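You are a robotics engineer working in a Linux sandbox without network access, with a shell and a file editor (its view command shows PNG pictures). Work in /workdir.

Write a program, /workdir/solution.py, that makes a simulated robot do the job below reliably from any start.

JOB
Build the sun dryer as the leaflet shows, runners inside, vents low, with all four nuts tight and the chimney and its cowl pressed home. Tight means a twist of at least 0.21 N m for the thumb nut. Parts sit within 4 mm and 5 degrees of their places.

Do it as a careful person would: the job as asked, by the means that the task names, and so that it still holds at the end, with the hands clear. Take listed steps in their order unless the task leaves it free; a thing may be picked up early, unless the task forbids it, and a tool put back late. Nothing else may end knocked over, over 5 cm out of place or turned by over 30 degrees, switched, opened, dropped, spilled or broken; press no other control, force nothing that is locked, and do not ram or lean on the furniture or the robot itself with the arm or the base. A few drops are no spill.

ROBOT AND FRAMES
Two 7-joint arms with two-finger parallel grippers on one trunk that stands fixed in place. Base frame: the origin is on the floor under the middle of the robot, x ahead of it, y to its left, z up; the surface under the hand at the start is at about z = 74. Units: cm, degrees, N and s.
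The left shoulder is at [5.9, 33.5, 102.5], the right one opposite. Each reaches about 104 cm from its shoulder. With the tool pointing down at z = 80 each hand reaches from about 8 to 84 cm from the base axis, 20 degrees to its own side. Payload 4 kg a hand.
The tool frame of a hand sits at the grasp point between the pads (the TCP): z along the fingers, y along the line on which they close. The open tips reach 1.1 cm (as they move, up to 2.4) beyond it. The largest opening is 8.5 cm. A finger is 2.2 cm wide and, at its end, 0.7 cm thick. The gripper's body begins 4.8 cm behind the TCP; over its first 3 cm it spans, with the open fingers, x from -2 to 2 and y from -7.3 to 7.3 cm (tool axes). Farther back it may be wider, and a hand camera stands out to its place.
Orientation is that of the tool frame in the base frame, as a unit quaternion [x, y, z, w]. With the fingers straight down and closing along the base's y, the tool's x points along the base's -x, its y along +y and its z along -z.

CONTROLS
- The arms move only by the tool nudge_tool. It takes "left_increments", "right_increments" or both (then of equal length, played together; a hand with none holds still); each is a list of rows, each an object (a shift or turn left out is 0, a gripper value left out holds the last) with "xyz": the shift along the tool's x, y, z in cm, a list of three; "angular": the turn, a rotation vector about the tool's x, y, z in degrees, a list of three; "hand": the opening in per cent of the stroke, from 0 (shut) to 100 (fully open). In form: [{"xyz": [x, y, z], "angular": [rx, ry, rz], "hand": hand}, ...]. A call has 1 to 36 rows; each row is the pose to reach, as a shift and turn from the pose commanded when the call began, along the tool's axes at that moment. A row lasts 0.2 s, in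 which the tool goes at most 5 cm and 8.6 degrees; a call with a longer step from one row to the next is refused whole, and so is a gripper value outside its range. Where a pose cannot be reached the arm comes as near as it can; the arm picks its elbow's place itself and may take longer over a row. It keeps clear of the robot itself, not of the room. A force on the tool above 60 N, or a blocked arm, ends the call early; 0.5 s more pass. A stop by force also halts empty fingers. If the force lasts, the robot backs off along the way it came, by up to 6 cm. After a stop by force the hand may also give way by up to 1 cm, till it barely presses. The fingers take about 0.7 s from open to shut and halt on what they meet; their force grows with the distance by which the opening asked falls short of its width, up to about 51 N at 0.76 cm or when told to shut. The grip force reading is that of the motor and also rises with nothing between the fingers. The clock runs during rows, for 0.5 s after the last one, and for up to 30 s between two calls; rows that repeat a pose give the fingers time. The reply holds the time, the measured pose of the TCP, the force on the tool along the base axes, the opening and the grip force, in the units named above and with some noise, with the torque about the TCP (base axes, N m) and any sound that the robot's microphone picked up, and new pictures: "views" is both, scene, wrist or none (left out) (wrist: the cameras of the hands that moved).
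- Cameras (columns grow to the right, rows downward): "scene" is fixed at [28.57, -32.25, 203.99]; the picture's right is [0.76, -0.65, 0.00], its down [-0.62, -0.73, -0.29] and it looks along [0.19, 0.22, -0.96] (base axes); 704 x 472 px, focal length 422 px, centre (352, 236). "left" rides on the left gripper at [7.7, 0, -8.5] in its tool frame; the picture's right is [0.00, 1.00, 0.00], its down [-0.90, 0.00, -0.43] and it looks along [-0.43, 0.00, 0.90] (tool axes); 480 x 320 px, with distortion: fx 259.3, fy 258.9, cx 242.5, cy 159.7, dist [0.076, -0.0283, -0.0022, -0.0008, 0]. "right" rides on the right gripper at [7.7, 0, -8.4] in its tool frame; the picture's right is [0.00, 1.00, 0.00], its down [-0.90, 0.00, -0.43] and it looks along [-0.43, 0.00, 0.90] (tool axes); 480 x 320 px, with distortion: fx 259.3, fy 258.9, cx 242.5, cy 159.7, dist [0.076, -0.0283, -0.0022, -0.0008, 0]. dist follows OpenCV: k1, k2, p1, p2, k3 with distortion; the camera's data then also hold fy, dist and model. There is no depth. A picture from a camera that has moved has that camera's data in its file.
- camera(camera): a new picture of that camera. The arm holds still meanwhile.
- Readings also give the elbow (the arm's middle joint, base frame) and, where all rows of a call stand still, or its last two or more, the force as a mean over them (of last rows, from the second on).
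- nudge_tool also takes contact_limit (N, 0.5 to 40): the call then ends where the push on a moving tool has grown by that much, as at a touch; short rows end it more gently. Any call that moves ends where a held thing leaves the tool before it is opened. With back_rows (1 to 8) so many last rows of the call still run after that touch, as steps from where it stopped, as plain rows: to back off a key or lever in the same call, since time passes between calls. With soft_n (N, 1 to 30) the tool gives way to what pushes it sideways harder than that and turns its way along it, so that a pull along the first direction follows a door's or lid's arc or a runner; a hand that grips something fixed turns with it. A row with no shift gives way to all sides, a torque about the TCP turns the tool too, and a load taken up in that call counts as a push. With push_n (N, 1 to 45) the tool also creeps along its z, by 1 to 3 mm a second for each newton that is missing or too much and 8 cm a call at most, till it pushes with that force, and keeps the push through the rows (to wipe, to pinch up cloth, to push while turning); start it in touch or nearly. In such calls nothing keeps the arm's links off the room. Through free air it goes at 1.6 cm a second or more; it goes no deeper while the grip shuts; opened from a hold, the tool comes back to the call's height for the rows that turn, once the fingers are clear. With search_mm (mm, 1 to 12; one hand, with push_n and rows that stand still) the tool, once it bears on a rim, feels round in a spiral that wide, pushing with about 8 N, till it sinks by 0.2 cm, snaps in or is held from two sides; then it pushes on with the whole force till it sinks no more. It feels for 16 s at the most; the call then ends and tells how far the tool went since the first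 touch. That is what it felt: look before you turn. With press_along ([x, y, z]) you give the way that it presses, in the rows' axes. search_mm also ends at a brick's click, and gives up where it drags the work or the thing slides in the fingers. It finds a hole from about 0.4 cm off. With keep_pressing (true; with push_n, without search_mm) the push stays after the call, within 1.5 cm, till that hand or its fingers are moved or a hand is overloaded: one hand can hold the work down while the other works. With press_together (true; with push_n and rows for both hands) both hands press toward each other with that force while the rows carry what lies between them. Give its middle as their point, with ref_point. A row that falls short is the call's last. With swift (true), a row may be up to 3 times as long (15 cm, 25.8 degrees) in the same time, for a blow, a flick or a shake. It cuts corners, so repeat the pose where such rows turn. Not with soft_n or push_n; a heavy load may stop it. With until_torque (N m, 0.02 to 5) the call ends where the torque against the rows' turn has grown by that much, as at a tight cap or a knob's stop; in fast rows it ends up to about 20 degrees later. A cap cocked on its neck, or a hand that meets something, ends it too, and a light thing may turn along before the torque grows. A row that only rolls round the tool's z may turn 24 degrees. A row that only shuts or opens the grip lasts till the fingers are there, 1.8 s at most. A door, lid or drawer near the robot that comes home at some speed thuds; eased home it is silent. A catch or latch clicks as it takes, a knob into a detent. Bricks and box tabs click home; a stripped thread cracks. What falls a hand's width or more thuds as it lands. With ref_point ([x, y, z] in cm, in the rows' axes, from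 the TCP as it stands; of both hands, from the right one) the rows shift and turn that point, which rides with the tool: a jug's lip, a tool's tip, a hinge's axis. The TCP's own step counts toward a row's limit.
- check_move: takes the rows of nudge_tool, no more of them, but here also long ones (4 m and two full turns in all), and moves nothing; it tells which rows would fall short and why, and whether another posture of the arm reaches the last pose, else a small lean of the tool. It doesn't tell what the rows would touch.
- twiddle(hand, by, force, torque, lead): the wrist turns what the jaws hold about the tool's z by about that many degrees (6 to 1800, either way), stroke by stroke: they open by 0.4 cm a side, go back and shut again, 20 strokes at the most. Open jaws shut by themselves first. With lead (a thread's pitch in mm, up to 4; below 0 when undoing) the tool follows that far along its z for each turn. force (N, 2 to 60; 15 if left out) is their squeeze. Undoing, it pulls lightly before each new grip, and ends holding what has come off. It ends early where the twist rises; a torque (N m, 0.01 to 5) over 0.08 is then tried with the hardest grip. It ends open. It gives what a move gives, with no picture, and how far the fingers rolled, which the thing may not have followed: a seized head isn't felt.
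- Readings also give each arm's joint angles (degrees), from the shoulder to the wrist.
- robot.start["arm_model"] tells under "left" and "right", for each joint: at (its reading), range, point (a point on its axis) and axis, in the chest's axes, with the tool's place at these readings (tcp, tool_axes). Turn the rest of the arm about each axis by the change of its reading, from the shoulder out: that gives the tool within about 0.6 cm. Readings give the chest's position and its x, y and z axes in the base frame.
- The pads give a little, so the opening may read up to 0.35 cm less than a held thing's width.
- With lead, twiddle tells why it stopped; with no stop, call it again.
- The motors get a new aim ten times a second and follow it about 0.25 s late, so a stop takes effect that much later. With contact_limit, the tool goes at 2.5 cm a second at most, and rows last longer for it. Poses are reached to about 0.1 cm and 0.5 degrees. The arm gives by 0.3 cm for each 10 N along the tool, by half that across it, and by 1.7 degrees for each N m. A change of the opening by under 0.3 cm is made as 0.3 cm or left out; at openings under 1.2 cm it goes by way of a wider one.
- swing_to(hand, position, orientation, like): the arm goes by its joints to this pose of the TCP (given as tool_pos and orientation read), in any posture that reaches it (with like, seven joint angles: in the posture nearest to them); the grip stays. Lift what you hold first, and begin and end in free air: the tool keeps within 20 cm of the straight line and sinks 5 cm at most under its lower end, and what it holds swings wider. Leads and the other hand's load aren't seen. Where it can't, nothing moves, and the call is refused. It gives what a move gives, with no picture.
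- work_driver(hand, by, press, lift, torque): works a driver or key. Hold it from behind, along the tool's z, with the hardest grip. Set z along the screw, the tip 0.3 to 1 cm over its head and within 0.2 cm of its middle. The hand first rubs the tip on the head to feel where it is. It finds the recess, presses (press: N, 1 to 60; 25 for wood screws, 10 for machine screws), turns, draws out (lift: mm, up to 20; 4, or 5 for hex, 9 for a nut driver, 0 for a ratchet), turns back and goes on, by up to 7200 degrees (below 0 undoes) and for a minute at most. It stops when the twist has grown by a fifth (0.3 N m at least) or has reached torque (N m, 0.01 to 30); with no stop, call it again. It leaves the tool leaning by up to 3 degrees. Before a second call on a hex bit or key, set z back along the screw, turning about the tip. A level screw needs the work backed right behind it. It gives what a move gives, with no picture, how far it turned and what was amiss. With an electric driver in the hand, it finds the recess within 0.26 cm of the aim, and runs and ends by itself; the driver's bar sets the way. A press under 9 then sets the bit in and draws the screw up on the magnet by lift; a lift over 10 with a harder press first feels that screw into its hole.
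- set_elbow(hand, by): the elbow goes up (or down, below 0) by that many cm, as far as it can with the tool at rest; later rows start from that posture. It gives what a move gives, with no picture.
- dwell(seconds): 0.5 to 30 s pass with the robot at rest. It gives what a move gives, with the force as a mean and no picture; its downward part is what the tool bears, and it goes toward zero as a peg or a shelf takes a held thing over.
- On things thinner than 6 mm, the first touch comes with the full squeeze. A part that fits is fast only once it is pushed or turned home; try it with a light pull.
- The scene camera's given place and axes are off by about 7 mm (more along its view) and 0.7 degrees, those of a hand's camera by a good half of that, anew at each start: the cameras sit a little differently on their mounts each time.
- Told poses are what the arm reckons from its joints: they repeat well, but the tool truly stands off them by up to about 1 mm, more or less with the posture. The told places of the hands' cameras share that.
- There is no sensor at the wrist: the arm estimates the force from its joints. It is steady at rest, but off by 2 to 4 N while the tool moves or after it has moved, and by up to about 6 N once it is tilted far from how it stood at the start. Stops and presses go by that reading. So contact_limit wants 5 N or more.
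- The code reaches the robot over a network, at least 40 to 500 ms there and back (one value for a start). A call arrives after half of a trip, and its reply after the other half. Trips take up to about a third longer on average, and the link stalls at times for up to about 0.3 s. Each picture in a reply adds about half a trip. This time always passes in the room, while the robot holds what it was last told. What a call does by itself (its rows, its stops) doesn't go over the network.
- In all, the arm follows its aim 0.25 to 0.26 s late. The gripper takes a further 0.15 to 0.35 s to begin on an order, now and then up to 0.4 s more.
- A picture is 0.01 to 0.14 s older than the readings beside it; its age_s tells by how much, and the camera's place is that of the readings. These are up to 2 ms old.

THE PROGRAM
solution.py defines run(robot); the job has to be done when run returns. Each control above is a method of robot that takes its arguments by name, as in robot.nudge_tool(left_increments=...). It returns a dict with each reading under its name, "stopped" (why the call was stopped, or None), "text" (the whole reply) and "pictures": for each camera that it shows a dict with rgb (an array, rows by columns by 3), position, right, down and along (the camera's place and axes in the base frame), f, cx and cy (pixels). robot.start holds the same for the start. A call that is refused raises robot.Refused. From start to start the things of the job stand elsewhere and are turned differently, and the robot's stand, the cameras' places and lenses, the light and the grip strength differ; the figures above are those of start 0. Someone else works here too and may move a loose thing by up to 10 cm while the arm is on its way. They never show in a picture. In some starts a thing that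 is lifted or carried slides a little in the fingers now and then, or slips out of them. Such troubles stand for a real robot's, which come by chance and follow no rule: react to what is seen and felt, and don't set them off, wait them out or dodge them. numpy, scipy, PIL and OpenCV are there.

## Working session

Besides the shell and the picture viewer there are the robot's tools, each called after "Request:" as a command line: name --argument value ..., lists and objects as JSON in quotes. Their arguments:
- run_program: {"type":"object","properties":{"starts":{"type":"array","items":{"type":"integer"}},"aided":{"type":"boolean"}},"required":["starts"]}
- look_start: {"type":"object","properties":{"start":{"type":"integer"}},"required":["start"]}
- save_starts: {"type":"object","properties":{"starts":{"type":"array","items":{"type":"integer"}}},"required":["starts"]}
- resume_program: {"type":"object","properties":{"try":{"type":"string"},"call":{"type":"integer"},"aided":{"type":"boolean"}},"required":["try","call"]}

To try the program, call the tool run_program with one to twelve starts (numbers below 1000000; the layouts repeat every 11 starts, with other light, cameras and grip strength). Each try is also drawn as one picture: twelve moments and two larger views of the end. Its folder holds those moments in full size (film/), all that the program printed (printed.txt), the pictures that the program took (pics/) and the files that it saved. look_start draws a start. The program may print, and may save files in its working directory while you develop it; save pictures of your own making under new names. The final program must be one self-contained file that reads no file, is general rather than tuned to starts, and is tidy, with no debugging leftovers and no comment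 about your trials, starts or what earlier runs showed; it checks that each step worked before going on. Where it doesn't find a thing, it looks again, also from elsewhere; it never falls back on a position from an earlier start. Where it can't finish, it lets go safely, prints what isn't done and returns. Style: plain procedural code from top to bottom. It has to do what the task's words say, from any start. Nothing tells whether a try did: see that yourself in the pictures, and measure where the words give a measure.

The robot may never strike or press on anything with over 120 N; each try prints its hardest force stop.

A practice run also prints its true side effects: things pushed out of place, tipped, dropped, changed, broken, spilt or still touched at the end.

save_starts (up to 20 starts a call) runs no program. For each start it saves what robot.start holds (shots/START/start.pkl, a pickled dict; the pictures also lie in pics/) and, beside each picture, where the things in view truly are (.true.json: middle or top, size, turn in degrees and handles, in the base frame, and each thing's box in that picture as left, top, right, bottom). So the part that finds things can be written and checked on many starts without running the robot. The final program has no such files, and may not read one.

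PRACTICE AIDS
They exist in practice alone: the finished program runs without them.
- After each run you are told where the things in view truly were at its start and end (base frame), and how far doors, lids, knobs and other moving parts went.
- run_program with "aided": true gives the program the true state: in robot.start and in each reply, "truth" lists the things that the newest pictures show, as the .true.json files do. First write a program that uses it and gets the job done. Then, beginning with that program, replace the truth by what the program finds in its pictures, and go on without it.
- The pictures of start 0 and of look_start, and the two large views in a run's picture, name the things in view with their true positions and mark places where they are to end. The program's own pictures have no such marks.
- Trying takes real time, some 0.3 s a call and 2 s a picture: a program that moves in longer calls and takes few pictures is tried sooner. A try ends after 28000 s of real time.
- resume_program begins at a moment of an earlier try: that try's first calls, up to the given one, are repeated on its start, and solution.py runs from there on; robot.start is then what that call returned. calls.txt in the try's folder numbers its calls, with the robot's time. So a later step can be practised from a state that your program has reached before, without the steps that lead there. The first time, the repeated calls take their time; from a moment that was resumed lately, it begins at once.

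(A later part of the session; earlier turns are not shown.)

View /workdir/view/a.png

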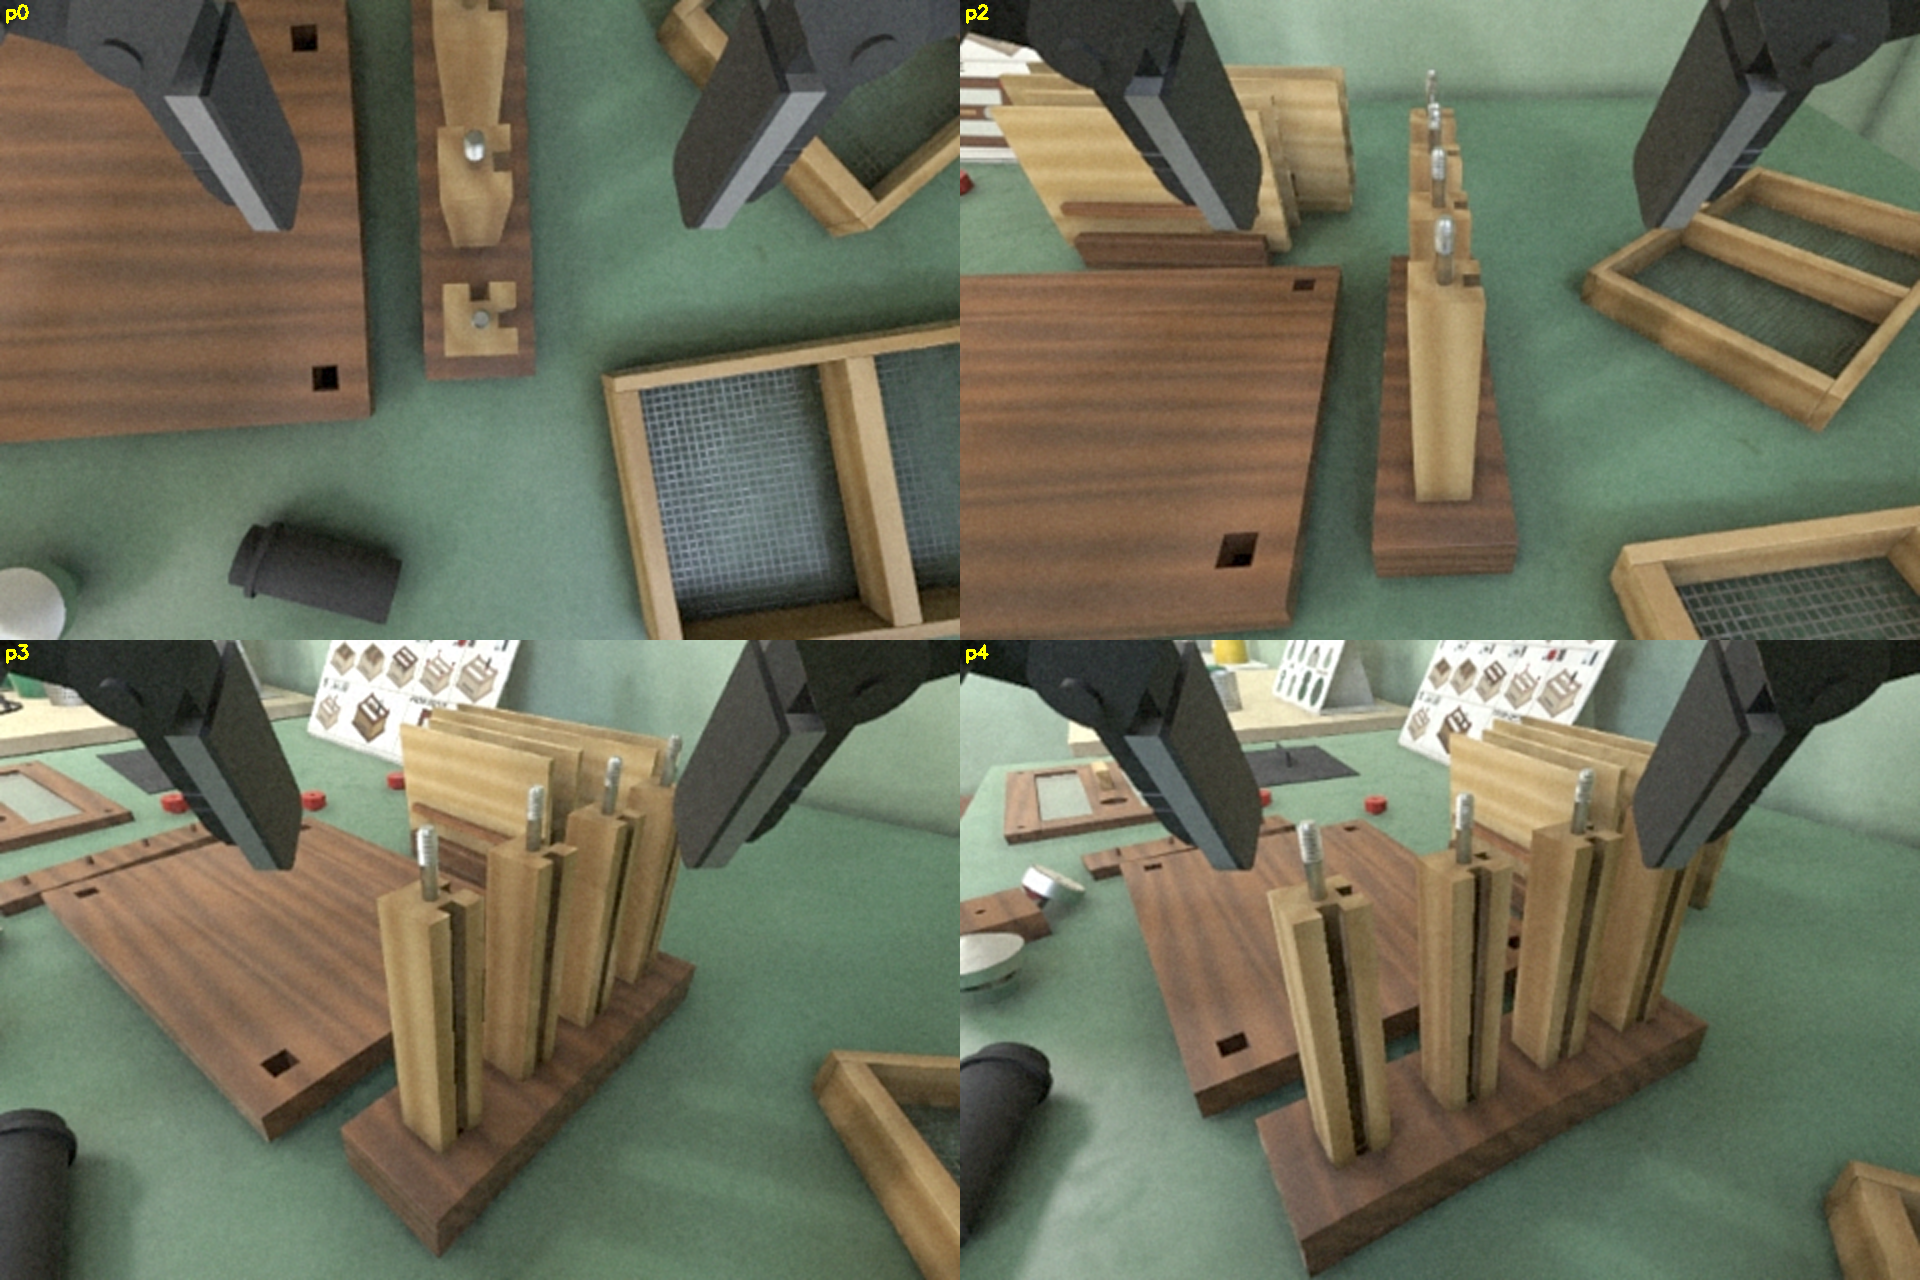

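View /workdir/view/b.png

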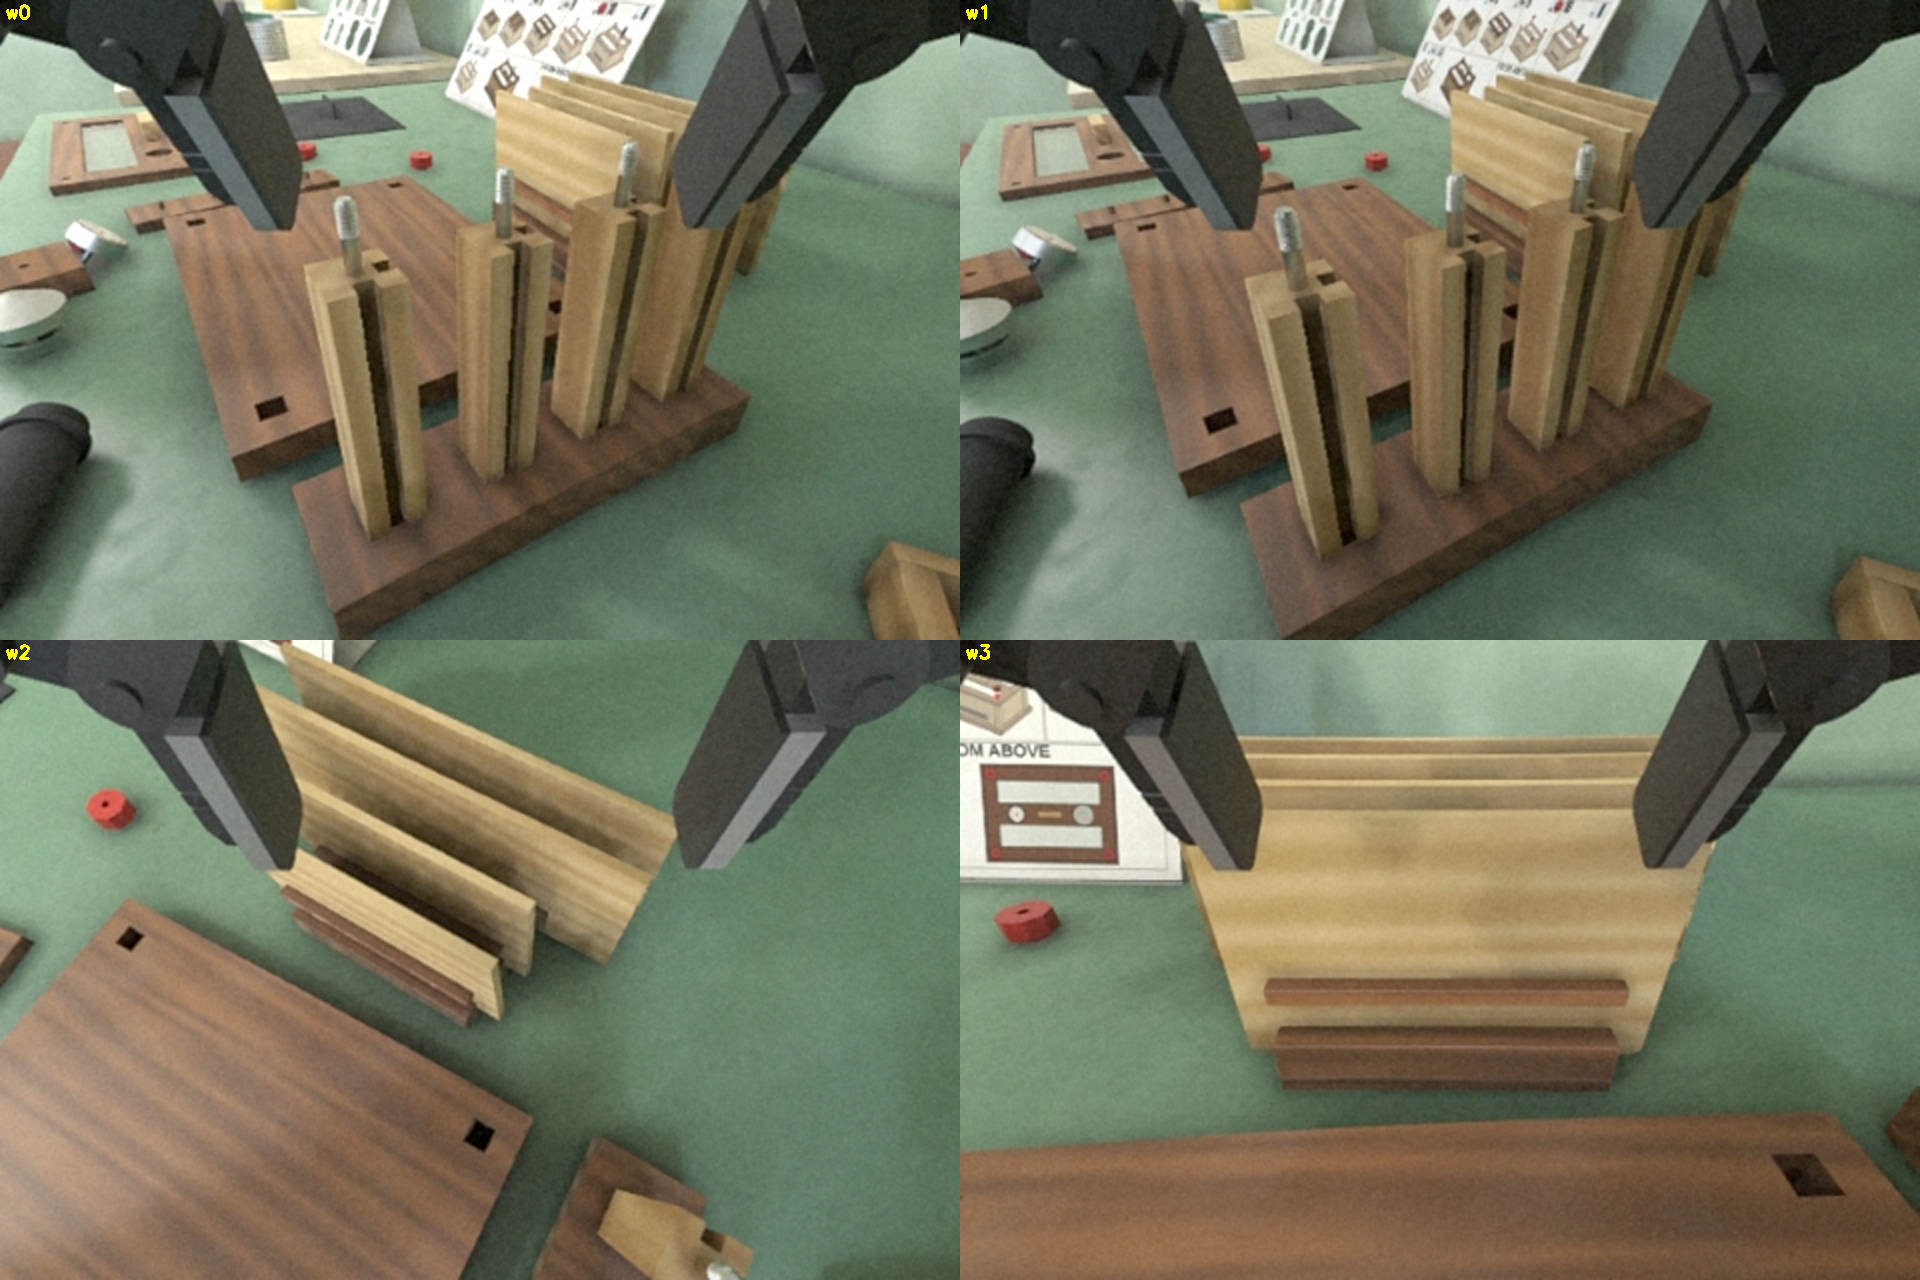

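View /workdir/view/c.png

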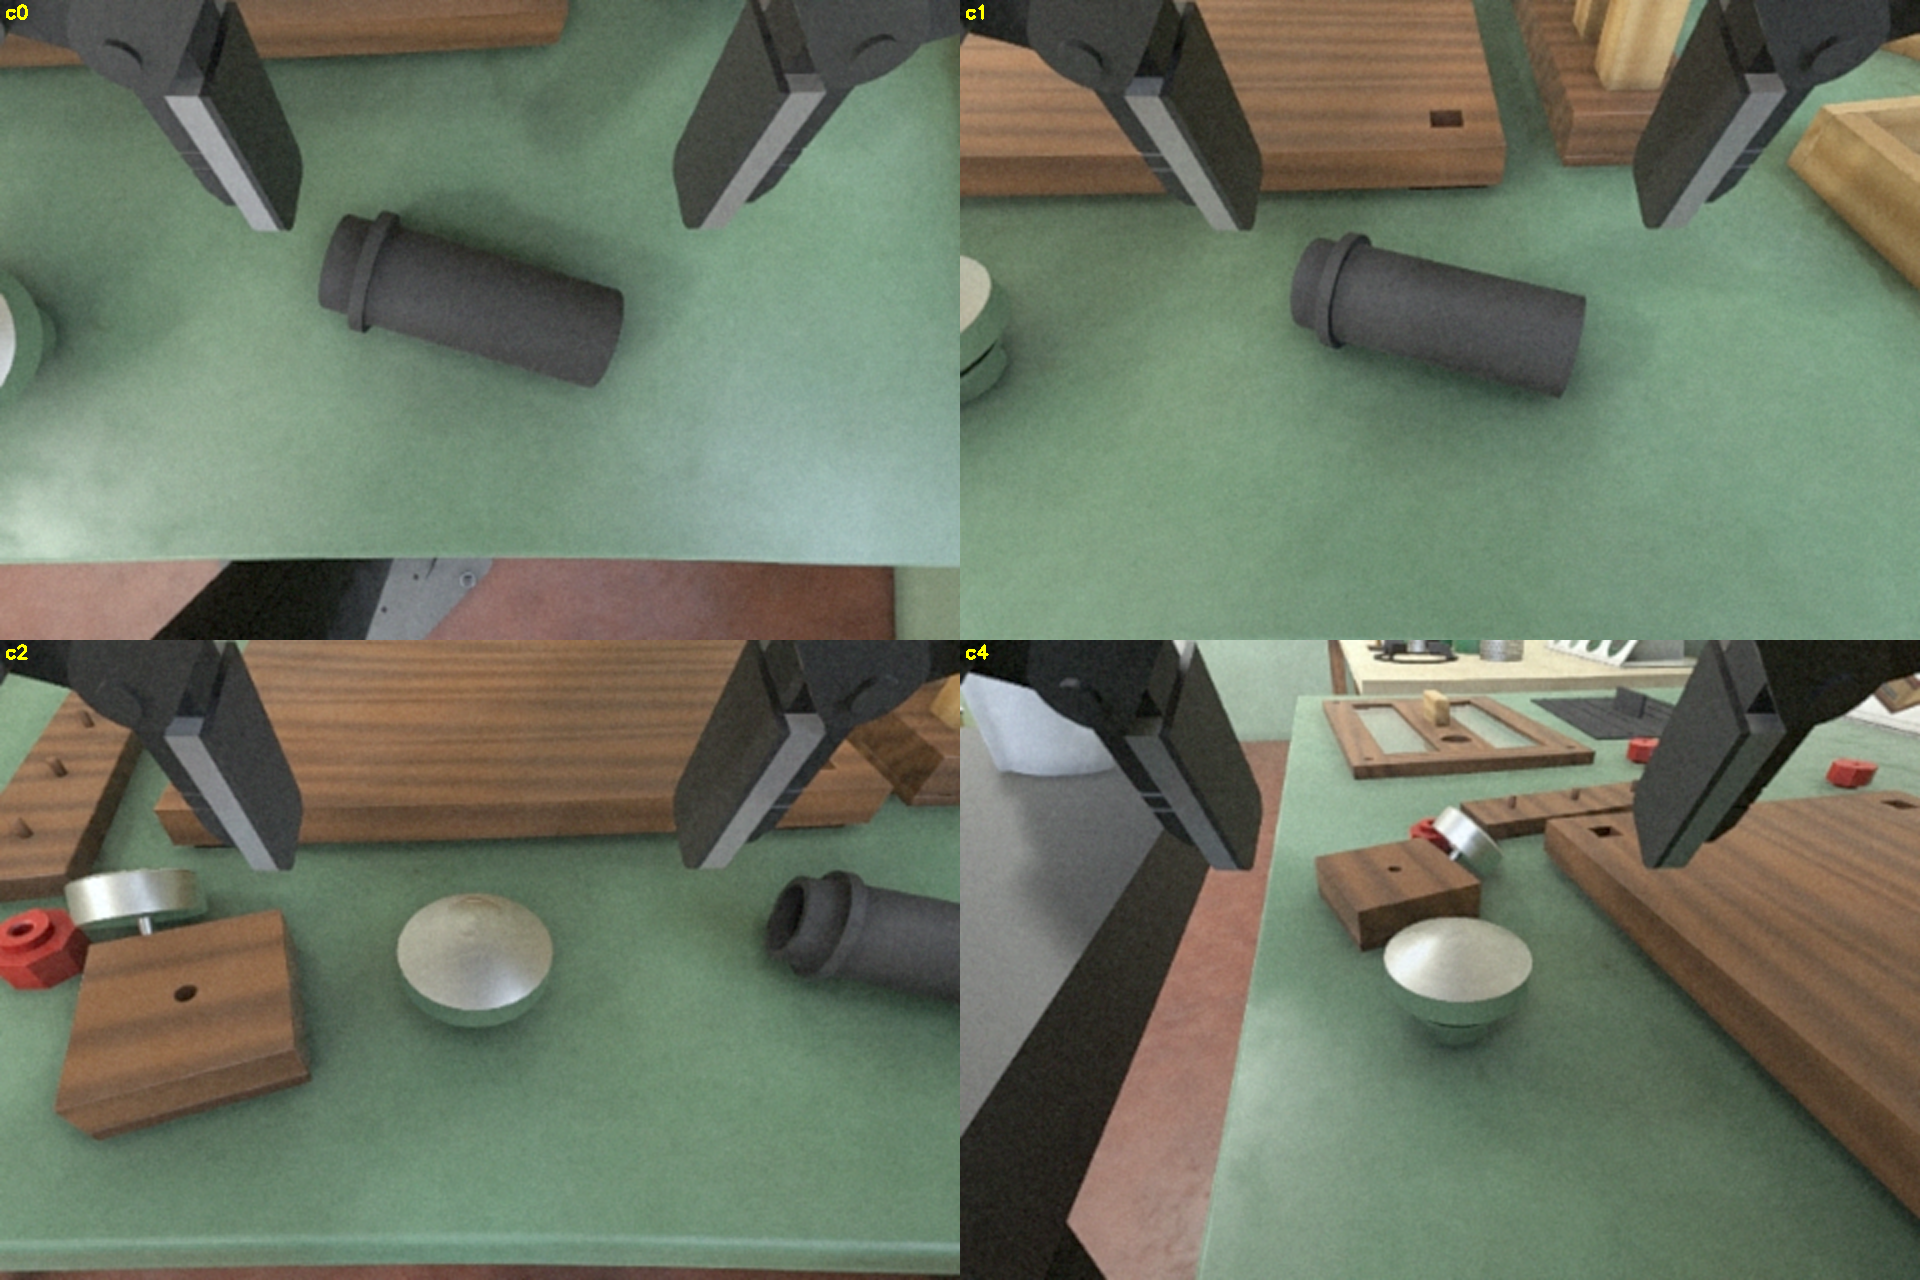

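View /workdir/view/d.png

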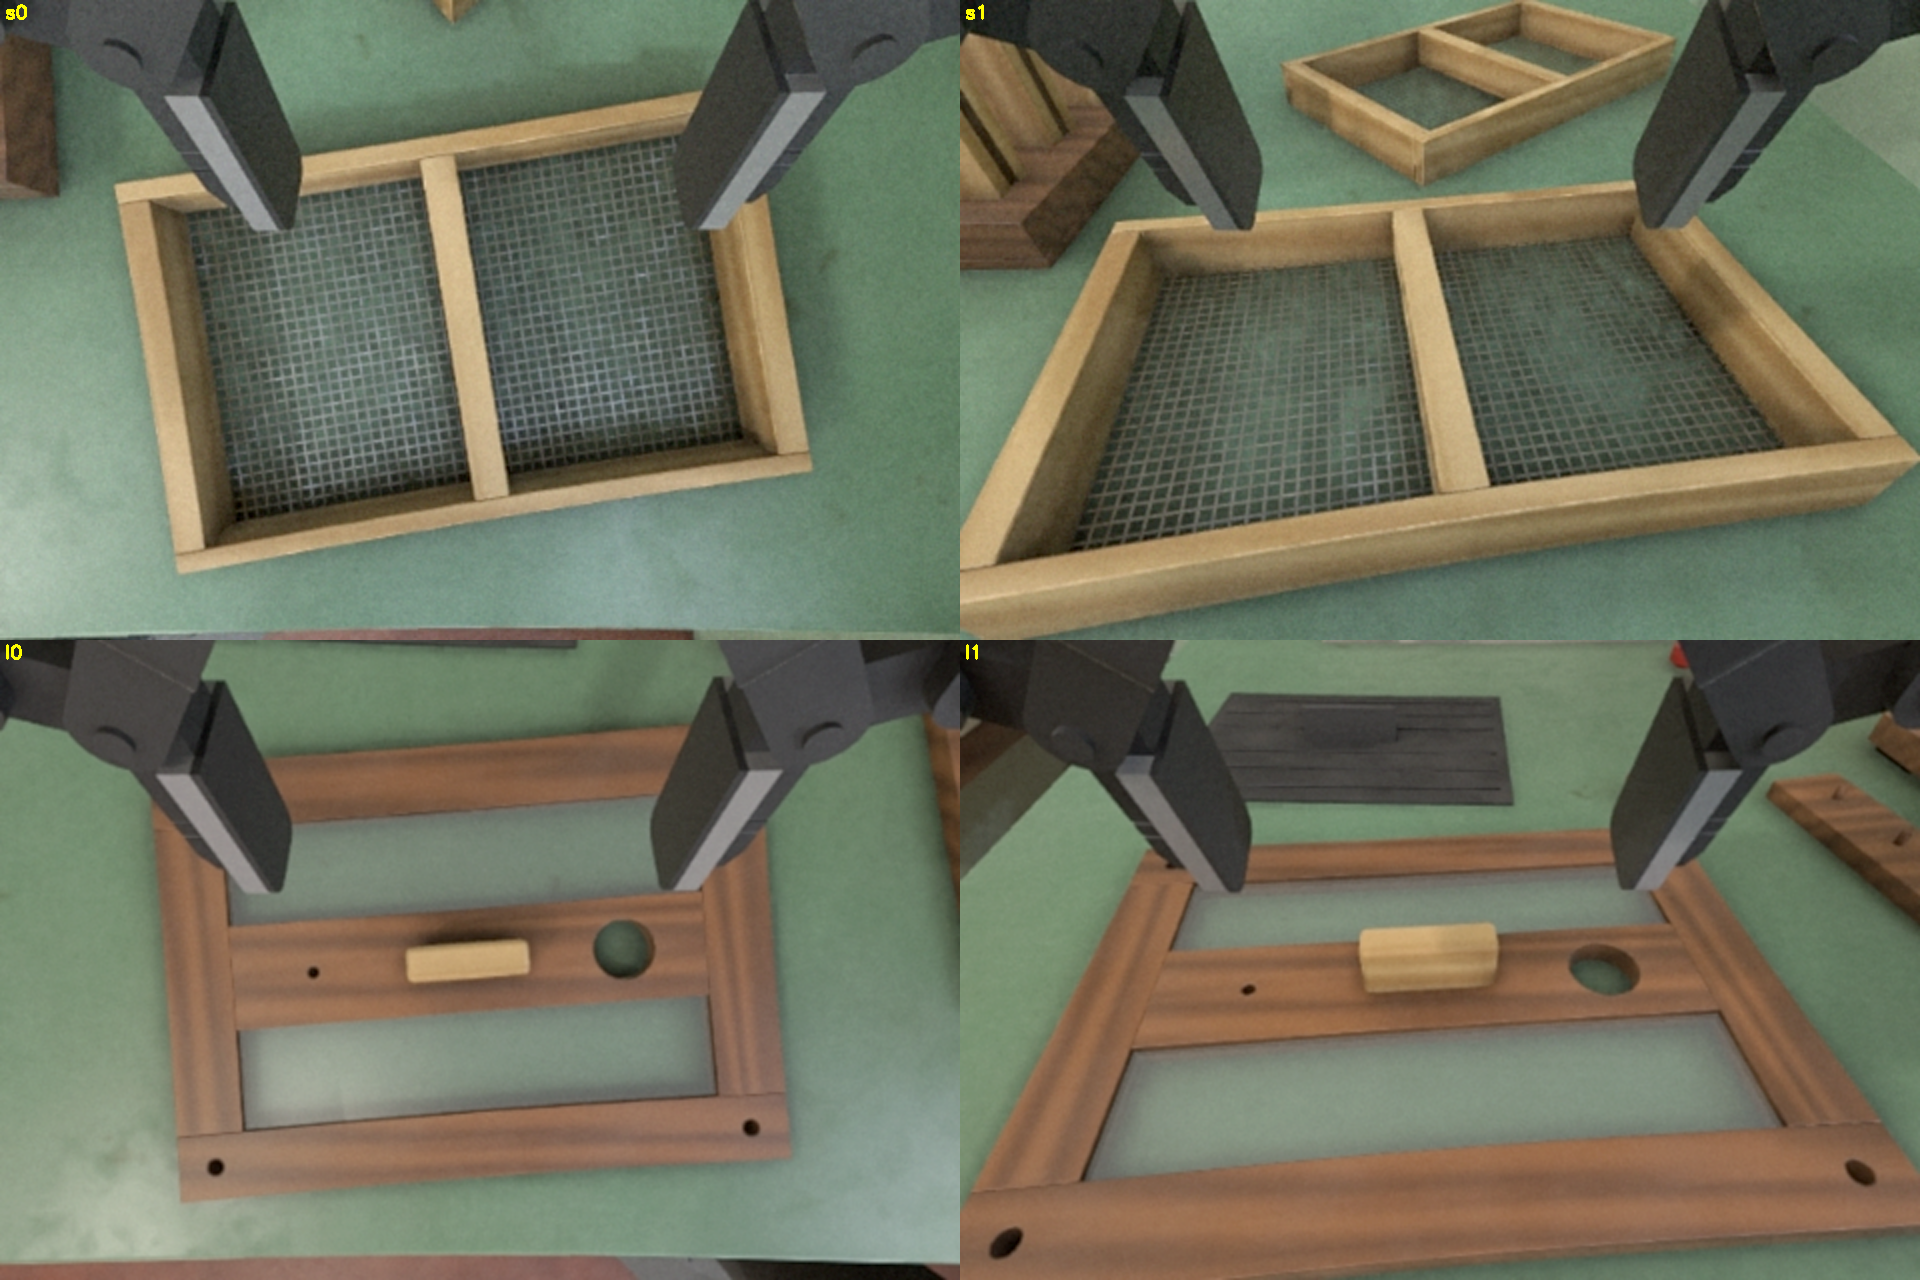

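View /workdir/view/e.png

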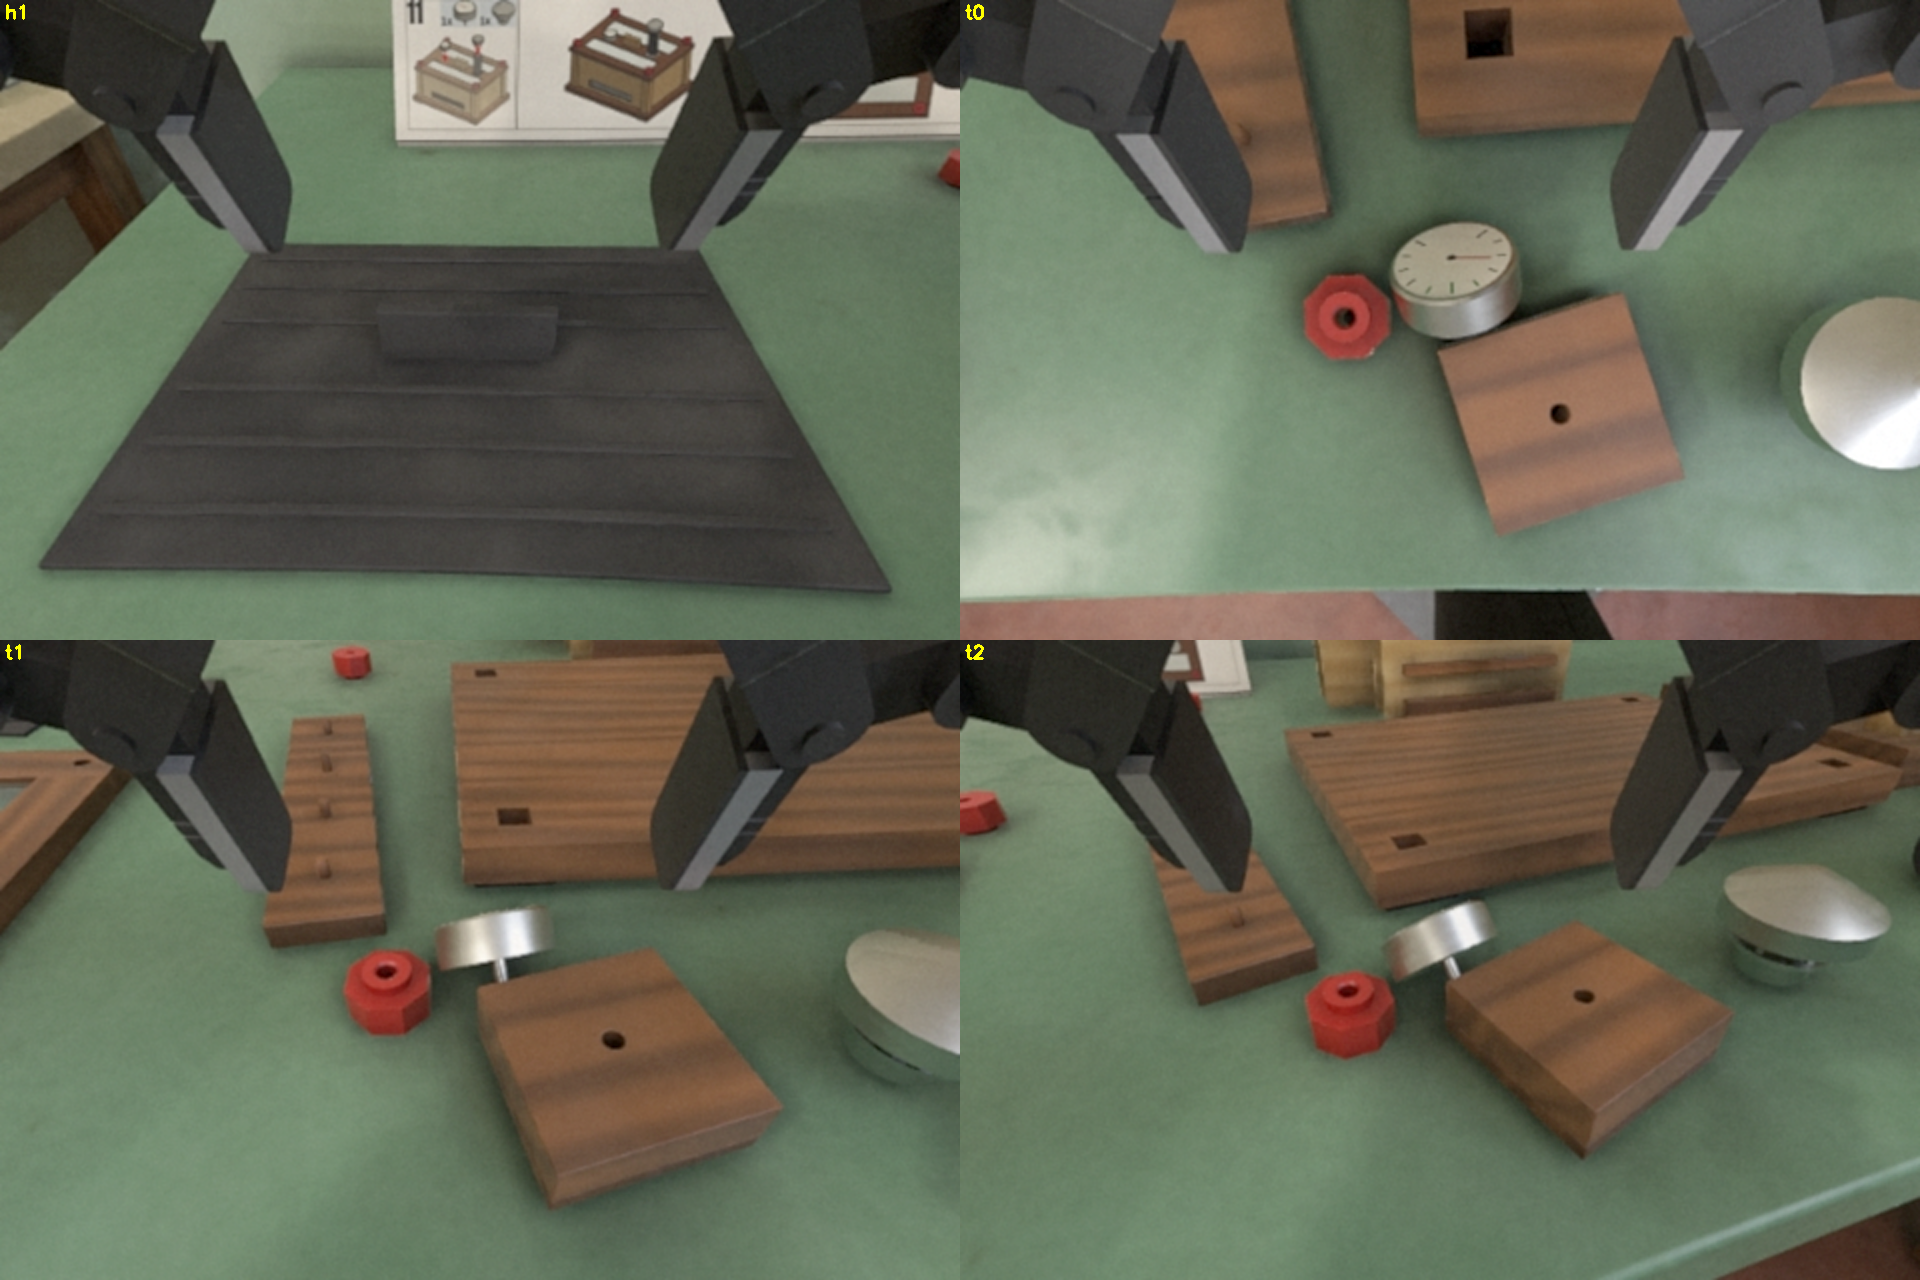

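Request:
save_starts --starts '[11,12,13,14,15,16,17,18,19,20,21,22,30,31,41,42,1000,50001,777777,999998]'

```text
shots/11: start.pkl, pics/000_scene.true.json, pics/000_right.true.json, pics/000_left.true.json
shots/12: start.pkl, pics/000_scene.true.json, pics/000_right.true.json, pics/000_left.true.json
shots/13: start.pkl, pics/000_scene.true.json, pics/000_right.true.json, pics/000_left.true.json
shots/14: start.pkl, pics/000_scene.true.json, pics/000_right.true.json, pics/000_left.true.json
shots/15: start.pkl, pics/000_scene.true.json, pics/000_right.true.json, pics/000_left.true.json
shots/16: start.pkl, pics/000_scene.true.json, pics/000_right.true.json, pics/000_left.true.json
shots/17: start.pkl, pics/000_scene.true.json, pics/000_right.true.json, pics/000_left.true.json
shots/18: start.pkl, pics/000_scene.true.json, pics/000_right.true.json, pics/000_left.true.json
shots/19: start.pkl, pics/000_scene.true.json, pics/000_right.true.json, pics/000_left.true.json
shots/20: start.pkl, pics/000_scene.true.json, pics/000_right.true.json, pics/000_left.true.json
shots/21: start.pkl, pics/000_scene.true.json, pics/000_right.true.json, pics/000_left.true.json
shots/22: start.pkl, pics/000_scene.true.json, pics/000_right.true.json, pics/000_left.true.json
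shots/30: start.pkl, pics/000_scene.true.json, pics/000_right.true.json, pics/000_left.true.json
shots/31: start.pkl, pics/000_scene.true.json, pics/000_right.true.json, pics/000_left.true.json
shots/41: start.pkl, pics/000_scene.true.json, pics/000_right.true.json, pics/000_left.true.json
shots/42: start.pkl, pics/000_scene.true.json, pics/000_right.true.json, pics/000_left.true.json
shots/1000: start.pkl, pics/000_scene.true.json, pics/000_right.true.json, pics/000_left.true.json
shots/50001: start.pkl, pics/000_scene.true.json, pics/000_right.true.json, pics/000_left.true.json
shots/777777: start.pkl, pics/000_scene.true.json, pics/000_right.true.json, pics/000_left.true.json
shots/999998: start.pkl, pics/000_scene.true.json, pics/000_right.true.json, pics/000_left.true.json
```

```bash
cd /workdir; sleep 1; python3 -c "
import json,os,pickle,numpy as np
ss=sorted(map(int,os.listdir('shots')),key=lambda s:(s%11,s))
for s in ss:
    T=json.load(open(f'shots/{s}/pics/000_scene.true.json'))['things']
    d=pickle.load(open(f'shots/{s}/start.pkl','rb'))
    print(s%11,s,[(t['name'][:5],*t['centre'][:2],t['yaw'],t['tilt']) for t in T if t['name'] in('dryer base','thermometer','thumb nut')],d['left_tool_pos'],d['pictures']['scene']['position'],d['pictures']['left']['f'])
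"; head -c 1500 runs/003_start8/printed.txt; ls runs/003_start8/pics | head; python3 -c "
import pickle
d=pickle.load(open('/workdir/runs/003_start8/c2.pkl','rb'))
print(d['r'].keys()); print([t['name'] for t in d['r']['truth']['things']] if isinstance(d['r']['truth'],dict) else d['r']['truth'])"
```

```text
0 0 [('dryer', 49.2, -9.9, -85.0, 0), ('therm', 35.2, 15.9, -135.0, 0), ('thumb', 25.1, 11.2, -129.0, 0), ('thumb', 46.8, 13.3, 115.0, 0)] [50.81, 19.17, 102.66] [ 28.57 -32.25 203.99] 259.3
0 11 [('dryer', 49.2, -9.9, -85.0, 0), ('therm', 35.2, 15.9, -135.0, 0), ('thumb', 25.1, 11.2, -129.0, 0), ('thumb', 46.8, 13.3, 115.0, 0)] [51.38, 17.82, 104.24] [ 25.6  -22.73 205.22] 259.3
0 22 [('dryer', 49.2, -9.9, -85.0, 0), ('therm', 35.2, 15.9, -135.0, 0), ('thumb', 25.1, 11.2, -129.0, 0), ('thumb', 46.8, 13.3, 115.0, 0)] [48.48, 24.48, 104.61] [ 31.26  27.61 202.56] 259.3
0 777777 [('dryer', 49.2, -9.9, -85.0, 0), ('therm', 35.2, 15.9, -135.0, 0), ('thumb', 25.1, 11.2, -129.0, 0), ('thumb', 46.8, 13.3, 115.0, 0)] [49.43, 22.45, 99.16] [ 33.64  29.1  202.49] 259.3
1 1 [('dryer', 51.4, -8.6, -89.0, 0), ('therm', 32.0, -10.5, -163.0, 0), ('thumb', 24.9, 13.3, -122.0, 0), ('thumb', 45.6, 14.2, 140.0, 0)] [43.23, 15.57, 108.85] [ 14.61  -5.24 198.2 ] 259.3
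1 12 [('dryer', 51.4, -8.6, -89.0, 0), ('therm', 32.0, -10.5, -163.0, 0), ('thumb', 24.9, 13.3, -122.0, 0), ('thumb', 45.6, 14.3, 140.0, 0)] [49.3, 22.94, 99.32] [ 18.17 149.33 186.  ] 259.3
2 2 [('dryer', 50.0, -15.0, -90.0, 0), ('therm', 27.6, -21.2, -5.0, 0), ('thumb', 41.9, 13.9, -74.0, 0), ('thumb', 76.2, 2.4, 134.0, 0)] [45.12, 8.87, 106.35] [ 20.83  10.52 202.95] 259.3
2 13 [('dryer', 50.0, -15.0, -90.0, 0), ('therm', 27.6, -21.2, -5.0, 0), ('thumb', 41.9, 13.9, -74.0, 0), ('thumb', 76.2, 2.4, 134.0, 0)] [45.54, 6.39, 109.45] [ 28.91  -5.43 206.93] 259.3
3 3 [('dryer', 49.8, -14.1, -96.0, 0), ('therm', 28.5, -27.1, 120.0, 0), ('thumb', 34.3, 5.7, -89.0, 0), ('thumb', 68.2, -3.1, -39.0, 0)] [43.76, 14.22, 107.72] [ 16.39  -4.15 205.13] 259.3
3 14 [('dryer', 49.8, -14.1, -96.0, 0), ('therm', 28.5, -27.1, 120.0, 0), ('thumb', 34.3, 5.7, -89.0, 0), ('thumb', 68.2, -3.1, -39.0, 0)] [53.22, 11.27, 99.82] [ 13.36 -17.6  204.18] 259.3
4 4 [('dryer', 50.0, -15.0, -90.0, 0), ('therm', 26.2, 2.8, 93.0, 0), ('thumb', 68.2, 1.9, -29.0, 0), ('thumb', 25.2, 14.5, 93.0, 0)] [53.11, 11.53, 101.28] [ 13.22 106.66 225.34] 259.3
4 15 [('dryer', 50.0, -15.0, -90.0, 0), ('therm', 26.2, 2.8, 93.0, 0), ('thumb', 68.2, 1.9, -29.0, 0), ('thumb', 25.2, 14.5, 93.0, 0)] [53.28, 10.9, 101.85] [ 27.08   1.21 198.92] 259.3
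5 5 [('dryer', 55.0, -13.4, -91.0, 0), ('therm', 36.6, -14.7, 96.0, 0), ('thumb', 54.5, 9.7, -165.0, 0), ('thumb', 76.2, 12.3, 175.0, 0)] [51.64, 16.7, 103.1] [  4.58 -32.75 229.94] 259.3
5 16 [('dryer', 55.0, -13.4, -91.0, 0), ('therm', 36.6, -14.7, 96.0, 0), ('thumb', 54.5, 9.7, -165.0, 0), ('thumb', 76.2, 12.3, 175.0, 0)] [44.71, 10.71, 107.62] [ 20.7   75.   153.01] 259.3
6 6 [('dryer', 49.2, -15.4, -90.0, 0), ('therm', 37.4, 11.1, -104.0, 0), ('thumb', 28.0, 8.2, 133.0, 0), ('thumb', 71.0, 3.0, -65.0, 0)] [52.57, 13.81, 101.36] [2.0000e-01 2.4200e+01 2.3095e+02] 259.3
6 17 [('dryer', 49.2, -15.4, -90.0, 0), ('therm', 37.4, 11.1, -104.0, 0), ('thumb', 28.0, 8.2, 133.0, 0), ('thumb', 71.0, 3.0, -65.0, 0)] [52.43, 14.3, 100.77] [ 20.96  15.67 201.9 ] 259.3
6 50001 [('dryer', 49.2, -15.4, -90.0, 0), ('therm', 37.4, 11.1, -104.0, 0), ('thumb', 28.0, 8.2, 133.0, 0), ('thumb', 71.0, 3.0, -65.0, 0)] [45.24, 8.38, 104.54] [ 24.9   81.76 159.56] 259.3
7 7 [('dryer', 50.4, -9.4, -90.0, 0), ('therm', 29.8, 10.5, -23.0, 0), ('thumb', 71.4, 10.7, 129.0, 0), ('thumb', 34.0, -6.9, 28.0, 0)] [52.28, 14.8, 99.06] [-12.78 -10.24 233.66] 259.3
7 18 [('dryer', 50.4, -9.4, -90.0, 0), ('therm', 29.8, 10.5, -23.0, 0), ('thumb', 71.4, 10.7, 129.0, 0), ('thumb', 34.0, -6.9, 28.0, 0)] [51.78, 16.59, 98.75] [ 19.25 -18.02 207.66] 259.3
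8 8 [('dryer', 50.9, -6.4, -87.0, 0), ('therm', 33.1, 7.1, 97.0, 47), ('thumb', 32.5, 10.8, -112.0, 180), ('thumb', 78.7, 17.0, 74.0, 0)] [49.75, 21.9, 105.48] [ -4.3    3.63 233.54] 259.3
8 19 [('dryer', 50.9, -6.4, -87.0, 0), ('therm', 33.1, 7.1, 97.0, 47), ('thumb', 32.5, 10.8, -112.0, 180), ('thumb', 78.7, 17.0, 74.0, 0)] [50.52, 19.87, 102.76] [ 12.14 -20.68 201.28] 259.3
8 30 [('dryer', 50.9, -6.4, -87.0, 0), ('therm', 33.1, 7.1, 97.0, 47), ('thumb', 32.5, 10.8, -112.0, 180), ('thumb', 78.7, 17.0, 74.0, 0)] [49.55, 22.28, 106.5] [ 25.72   0.43 206.12] 259.3
8 41 [('dryer', 50.9, -6.5, -87.0, 0), ('therm', 33.1, 7.1, 97.0, 47), ('thumb', 32.5, 10.8, -112.0, 180), ('thumb', 78.7, 17.0, 74.0, 0)] [42.3, 18.02, 109.35] [ 27.29  30.45 201.1 ] 259.3
9 9 [('dryer', 45.2, -19.5, -88.0, 0), ('therm', 26.8, -16.4, 29.0, 47), ('thumb', 32.8, 3.3, -117.0, 0), ('thumb', 62.0, -0.4, 146.0, 0)] [54.23, 3.66, 106.29] [ 33.3   76.38 146.32] 259.3
9 20 [('dryer', 45.1, -19.5, -88.0, 0), ('therm', 26.8, -16.4, 29.0, 47), ('thumb', 32.8, 3.3, -117.0, 0), ('thumb', 62.0, -0.4, 146.0, 0)] [45.12, 8.9, 106.68] [ 18.36 121.51 115.09] 259.3
9 31 [('dryer', 45.1, -19.5, -88.0, 0), ('therm', 26.8, -16.4, 29.0, 47), ('thumb', 32.8, 3.3, -117.0, 0), ('thumb', 62.0, -0.4, 146.0, 0)] [37.62, 0.43, 104.71] [ 19.58  -7.24 202.31] 259.3
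9 42 [('dryer', 45.2, -19.5, -88.0, 0), ('therm', 26.8, -16.4, 29.0, 47), ('thumb', 32.8, 3.3, -117.0, 0), ('thumb', 62.0, -0.4, 146.0, 0)] [53.8, 7.61, 103.67] [  2.88 -17.3  198.19] 259.3
10 10 [('dryer', 55.6, -20.8, -91.0, 0), ('therm', 36.2, -22.9, -74.0, 0), ('thumb', 35.9, 1.3, 167.0, 0), ('thumb', 67.5, 6.7, 90.0, 0)] [45.26, 8.39, 105.31] [ 32.4  -40.16 204.88] 259.3
10 21 [('dryer', 55.6, -20.8, -91.0, 0), ('therm', 36.2, -22.9, -74.0, 0), ('thumb', 67.5, 6.7, 90.0, 0), ('thumb', 60.5, 7.5, -127.0, 0)] [51.86, 16.19, 98.7] [  7.52 -51.1  232.78] 259.3
10 1000 [('dryer', 55.6, -20.8, -91.0, 0), ('therm', 36.2, -22.9, -74.0, 0), ('thumb', 35.9, 1.3, 167.0, 0), ('thumb', 29.4, -3.1, 19.0, 0)] [45.61, 6.51, 109.5] [ 32.05 -17.19 207.04] 259.3
10 999998 [('dryer', 55.6, -20.8, -91.0, 0), ('therm', 36.2, -22.9, -74.0, 0), ('thumb', 35.9, 1.3, 167.0, 0), ('thumb', 29.4, -3.1, 20.0, 0)] [45.27, 8.32, 108.17] [ 36.28   1.74 205.04] 259.3
go left [ 50.  40. 105.] err [ 0.01 -0.08 -0.09] 0.0 None [-35.2, 23.8, -39.8, 81.5, 15.2, 80.1, 175.2] 2.3
go right [ 48.9 -28.5  94. ] err [-0.06 -0.05  0.05] 0.28 None [-14.7, 46.4, -38.4, 71.7, 18.0, 94.6, 157.5] 3.7
go right [ 54.9 -28.5  95.7] err [ 0.09  0.01 -0.02] 0.37 None [-18.6, 34.7, -40.4, 84.0, 23.7, 69.6, 155.1] 5.5
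go right [ 42.3 -28.5  93. ] err [-0.05  0.03 -0.01] 0.26 None [-48.3, 11.6, -65.9, 132.6, 43.8, 24.3, 127.6] 7.2
go right [ 45. -35. 102.] err [ 0.04  0.05 -0.01] 0.14 None [-51.3, 51.0, -101.2, 94.9, 50.0, 95.6, 175.2] 9.5
go right [ 44.1 -32.4  91.9] err [-0.03  0.03  0.01] 0.16 None [-69.5, 71.6, -109.3, 126.9, 72.6, 65.5, 161.9] 10.9
go right [ 53.  -34.7  90.3] err [-5.71  1.53  0.94] 29.03 None [-43.6, 106.6, -147.3, 115.7, 83.8, 117.4, 175.2] 13.0
go right [ 53.  -29.2  93.9] err [-5.68 -3.83 -2.5 ] 32.88 None [-43.5, 106.4, -147.2, 115.4, 83.6, 117.4, 175.5] 13.9
go right [ 55. -35. 104.] err [ -7.58   2.02 -12.35] 41.38 None [-43.2, 105.7, -146.9, 115.1, 83.5, 117.5, 175.2] 14.9
go right [ 72.  -16.6  91.2] err [-24.35 -16.03   0.43] 31.87 None [-42.6, 105.3, -146.5, 114.7, 83.8, 117.5, 175.5] 15.7
go right [ 68.1 -19.2  88.9] err [-19.82 -12.92   2.76] 8.19 None [-41.8, 105.1, -145.7, 113.7, 84.7, 117.0, 175.4] 16.6
go right [ 65. -20. 104.] err [-2.98 -1.94 -2.14] 5.49 None [-15.0, 73.0, -118.1, 61.9, 86.9, 117.4, 175.3] 18.7
go right [75.3 -8.  92. ] err [-9.05 -9.28  6.51] 37.29 None [0.9, 71.4, -103.6, 31.6, 87.5, 117.5, 175.6] 20.1
000_left.json
000_left.png
000_right.json
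000_right.png
000_scene.json
000_scene.png
003_right.json
003_right.png
006_right.json
006_right.png
dict_keys(['stopped', 'text', 'taken', 'truth'])
[{'name': 'dryer base', 'centre': [50.9, -6.4, 75.2], 'size': [31.0, 23.0, 2.4], 'yaw': -87.0, 'tilt': 0, 'foot_top_z': [74.0, 76.4]}, {'name': 'corner post', 'centre': [45.6, -28.5, 82.4], 'size': [2.4, 2.4, 15.0], 'yaw': -88.0, 'tilt': 0, 'foot_top_z': [74.9, 89.9]}, {'name': 'corner post', 'centre': [50.8, -28.3, 82.4], 'size': [2.4, 2.4, 15.0], 'yaw': -88.0, 'tilt': 0, 'foot_top_z': [74.9, 89.9]}, {'name': 'corner post', 'centre': [56.0, -28.1, 82.4], 'size': [2.4, 2.4, 15.0], 'yaw': -88.0, 'tilt': 0, 'foot_top_z': [74.9, 89.9]}, {'name': 'corner post', 'centre': [61.2, -28.0, 82.4], 'size': [2.4, 2.4, 15.0], 'yaw': -88.0, 'tilt': 0, 'foot_top_z': [74.9, 89.9]}, {'name': 'end wall', 'centre': [67.1, -8.0, 80.3], 'size': [17.0, 1.4, 11.0], 'yaw': 90.0, 'tilt': 3, 'foot_top_z': [74.8, 85.8]}, {'name': 'vented wall', 'centre': [74.5, -8.1, 80.3], 'size': [25.0, 0.6, 11.0], 'yaw': -90.0, 'tilt': 0, 'foot_top_z': [74.8, 85.7]}, {'name': 'end wall', 'centre': [70.5, -8.1, 80.3], 'size': [17.0, 1.4, 11.0], 'yaw': 90.0, 'tilt': 3, 'foot_top_z': [74.8, 85.8]}, {'name': 'vented wall', 'centre': [77.9, -8.1, 80.3], 'size': [25.0, 0.6, 11.0], 'yaw': -90.0, 'tilt': 0, 'foot_top_z': [74.8, 85.7]}, {'name': 'heat plate', 'centre': [63.3, 47.3, 75.4], 'size': [23.7, 17.4, 2.8], 'yaw': 88.0, 'tilt': 0, 'foot_top_z': [74.0, 76.8]}, {'name': 'drying screen', 'centre': [36.7, -49.5, 75.4], 'size': [25.4, 15.6, 2.8], 'yaw': -81.0, 'tilt': 0, 'foot_top_z': [74.0, 76.8]}, {'name': 'drying screen', 'centre': [64.5, -53.4, 75.4], 'size': [25.4, 15.6, 2.8], 'yaw': -49.0, 'tilt': 0, 'foot_top_z': [74.0, 76.8]}, {'name': 'glazed lid', 'centre': [38.3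, 41.3, 75.9], 'size': [30.0, 21.6, 3.8], 'yaw': -86.0, 'tilt': 0, 'foot_top_z': [74.0, 77.8]}, {'name': 'thermometer', 'centre': [33.1, 7.1, 75.2], 'size': [4.0, 4.0, 3.4], 'yaw': 97.0, 'tilt': 47, 'foot_top_z': [72.4, 78.1]}, {'name': 'thumb nut', 'centre': [32.5, 10.8, 74.8], 'size': [2.9, 2.9, 1.7], 'yaw': -112.0, 'tilt': 180, 'foot_top_z': [74.0, 75.7]}, {'name': 'thumb nut', 'centre': [78.7, 17.0, 74.8], 'size': [2.9, 2.9, 1.7], 'yaw': 74.0, 'tilt': 0, 'foot_top_z': [74.0, 75.7]}]
```

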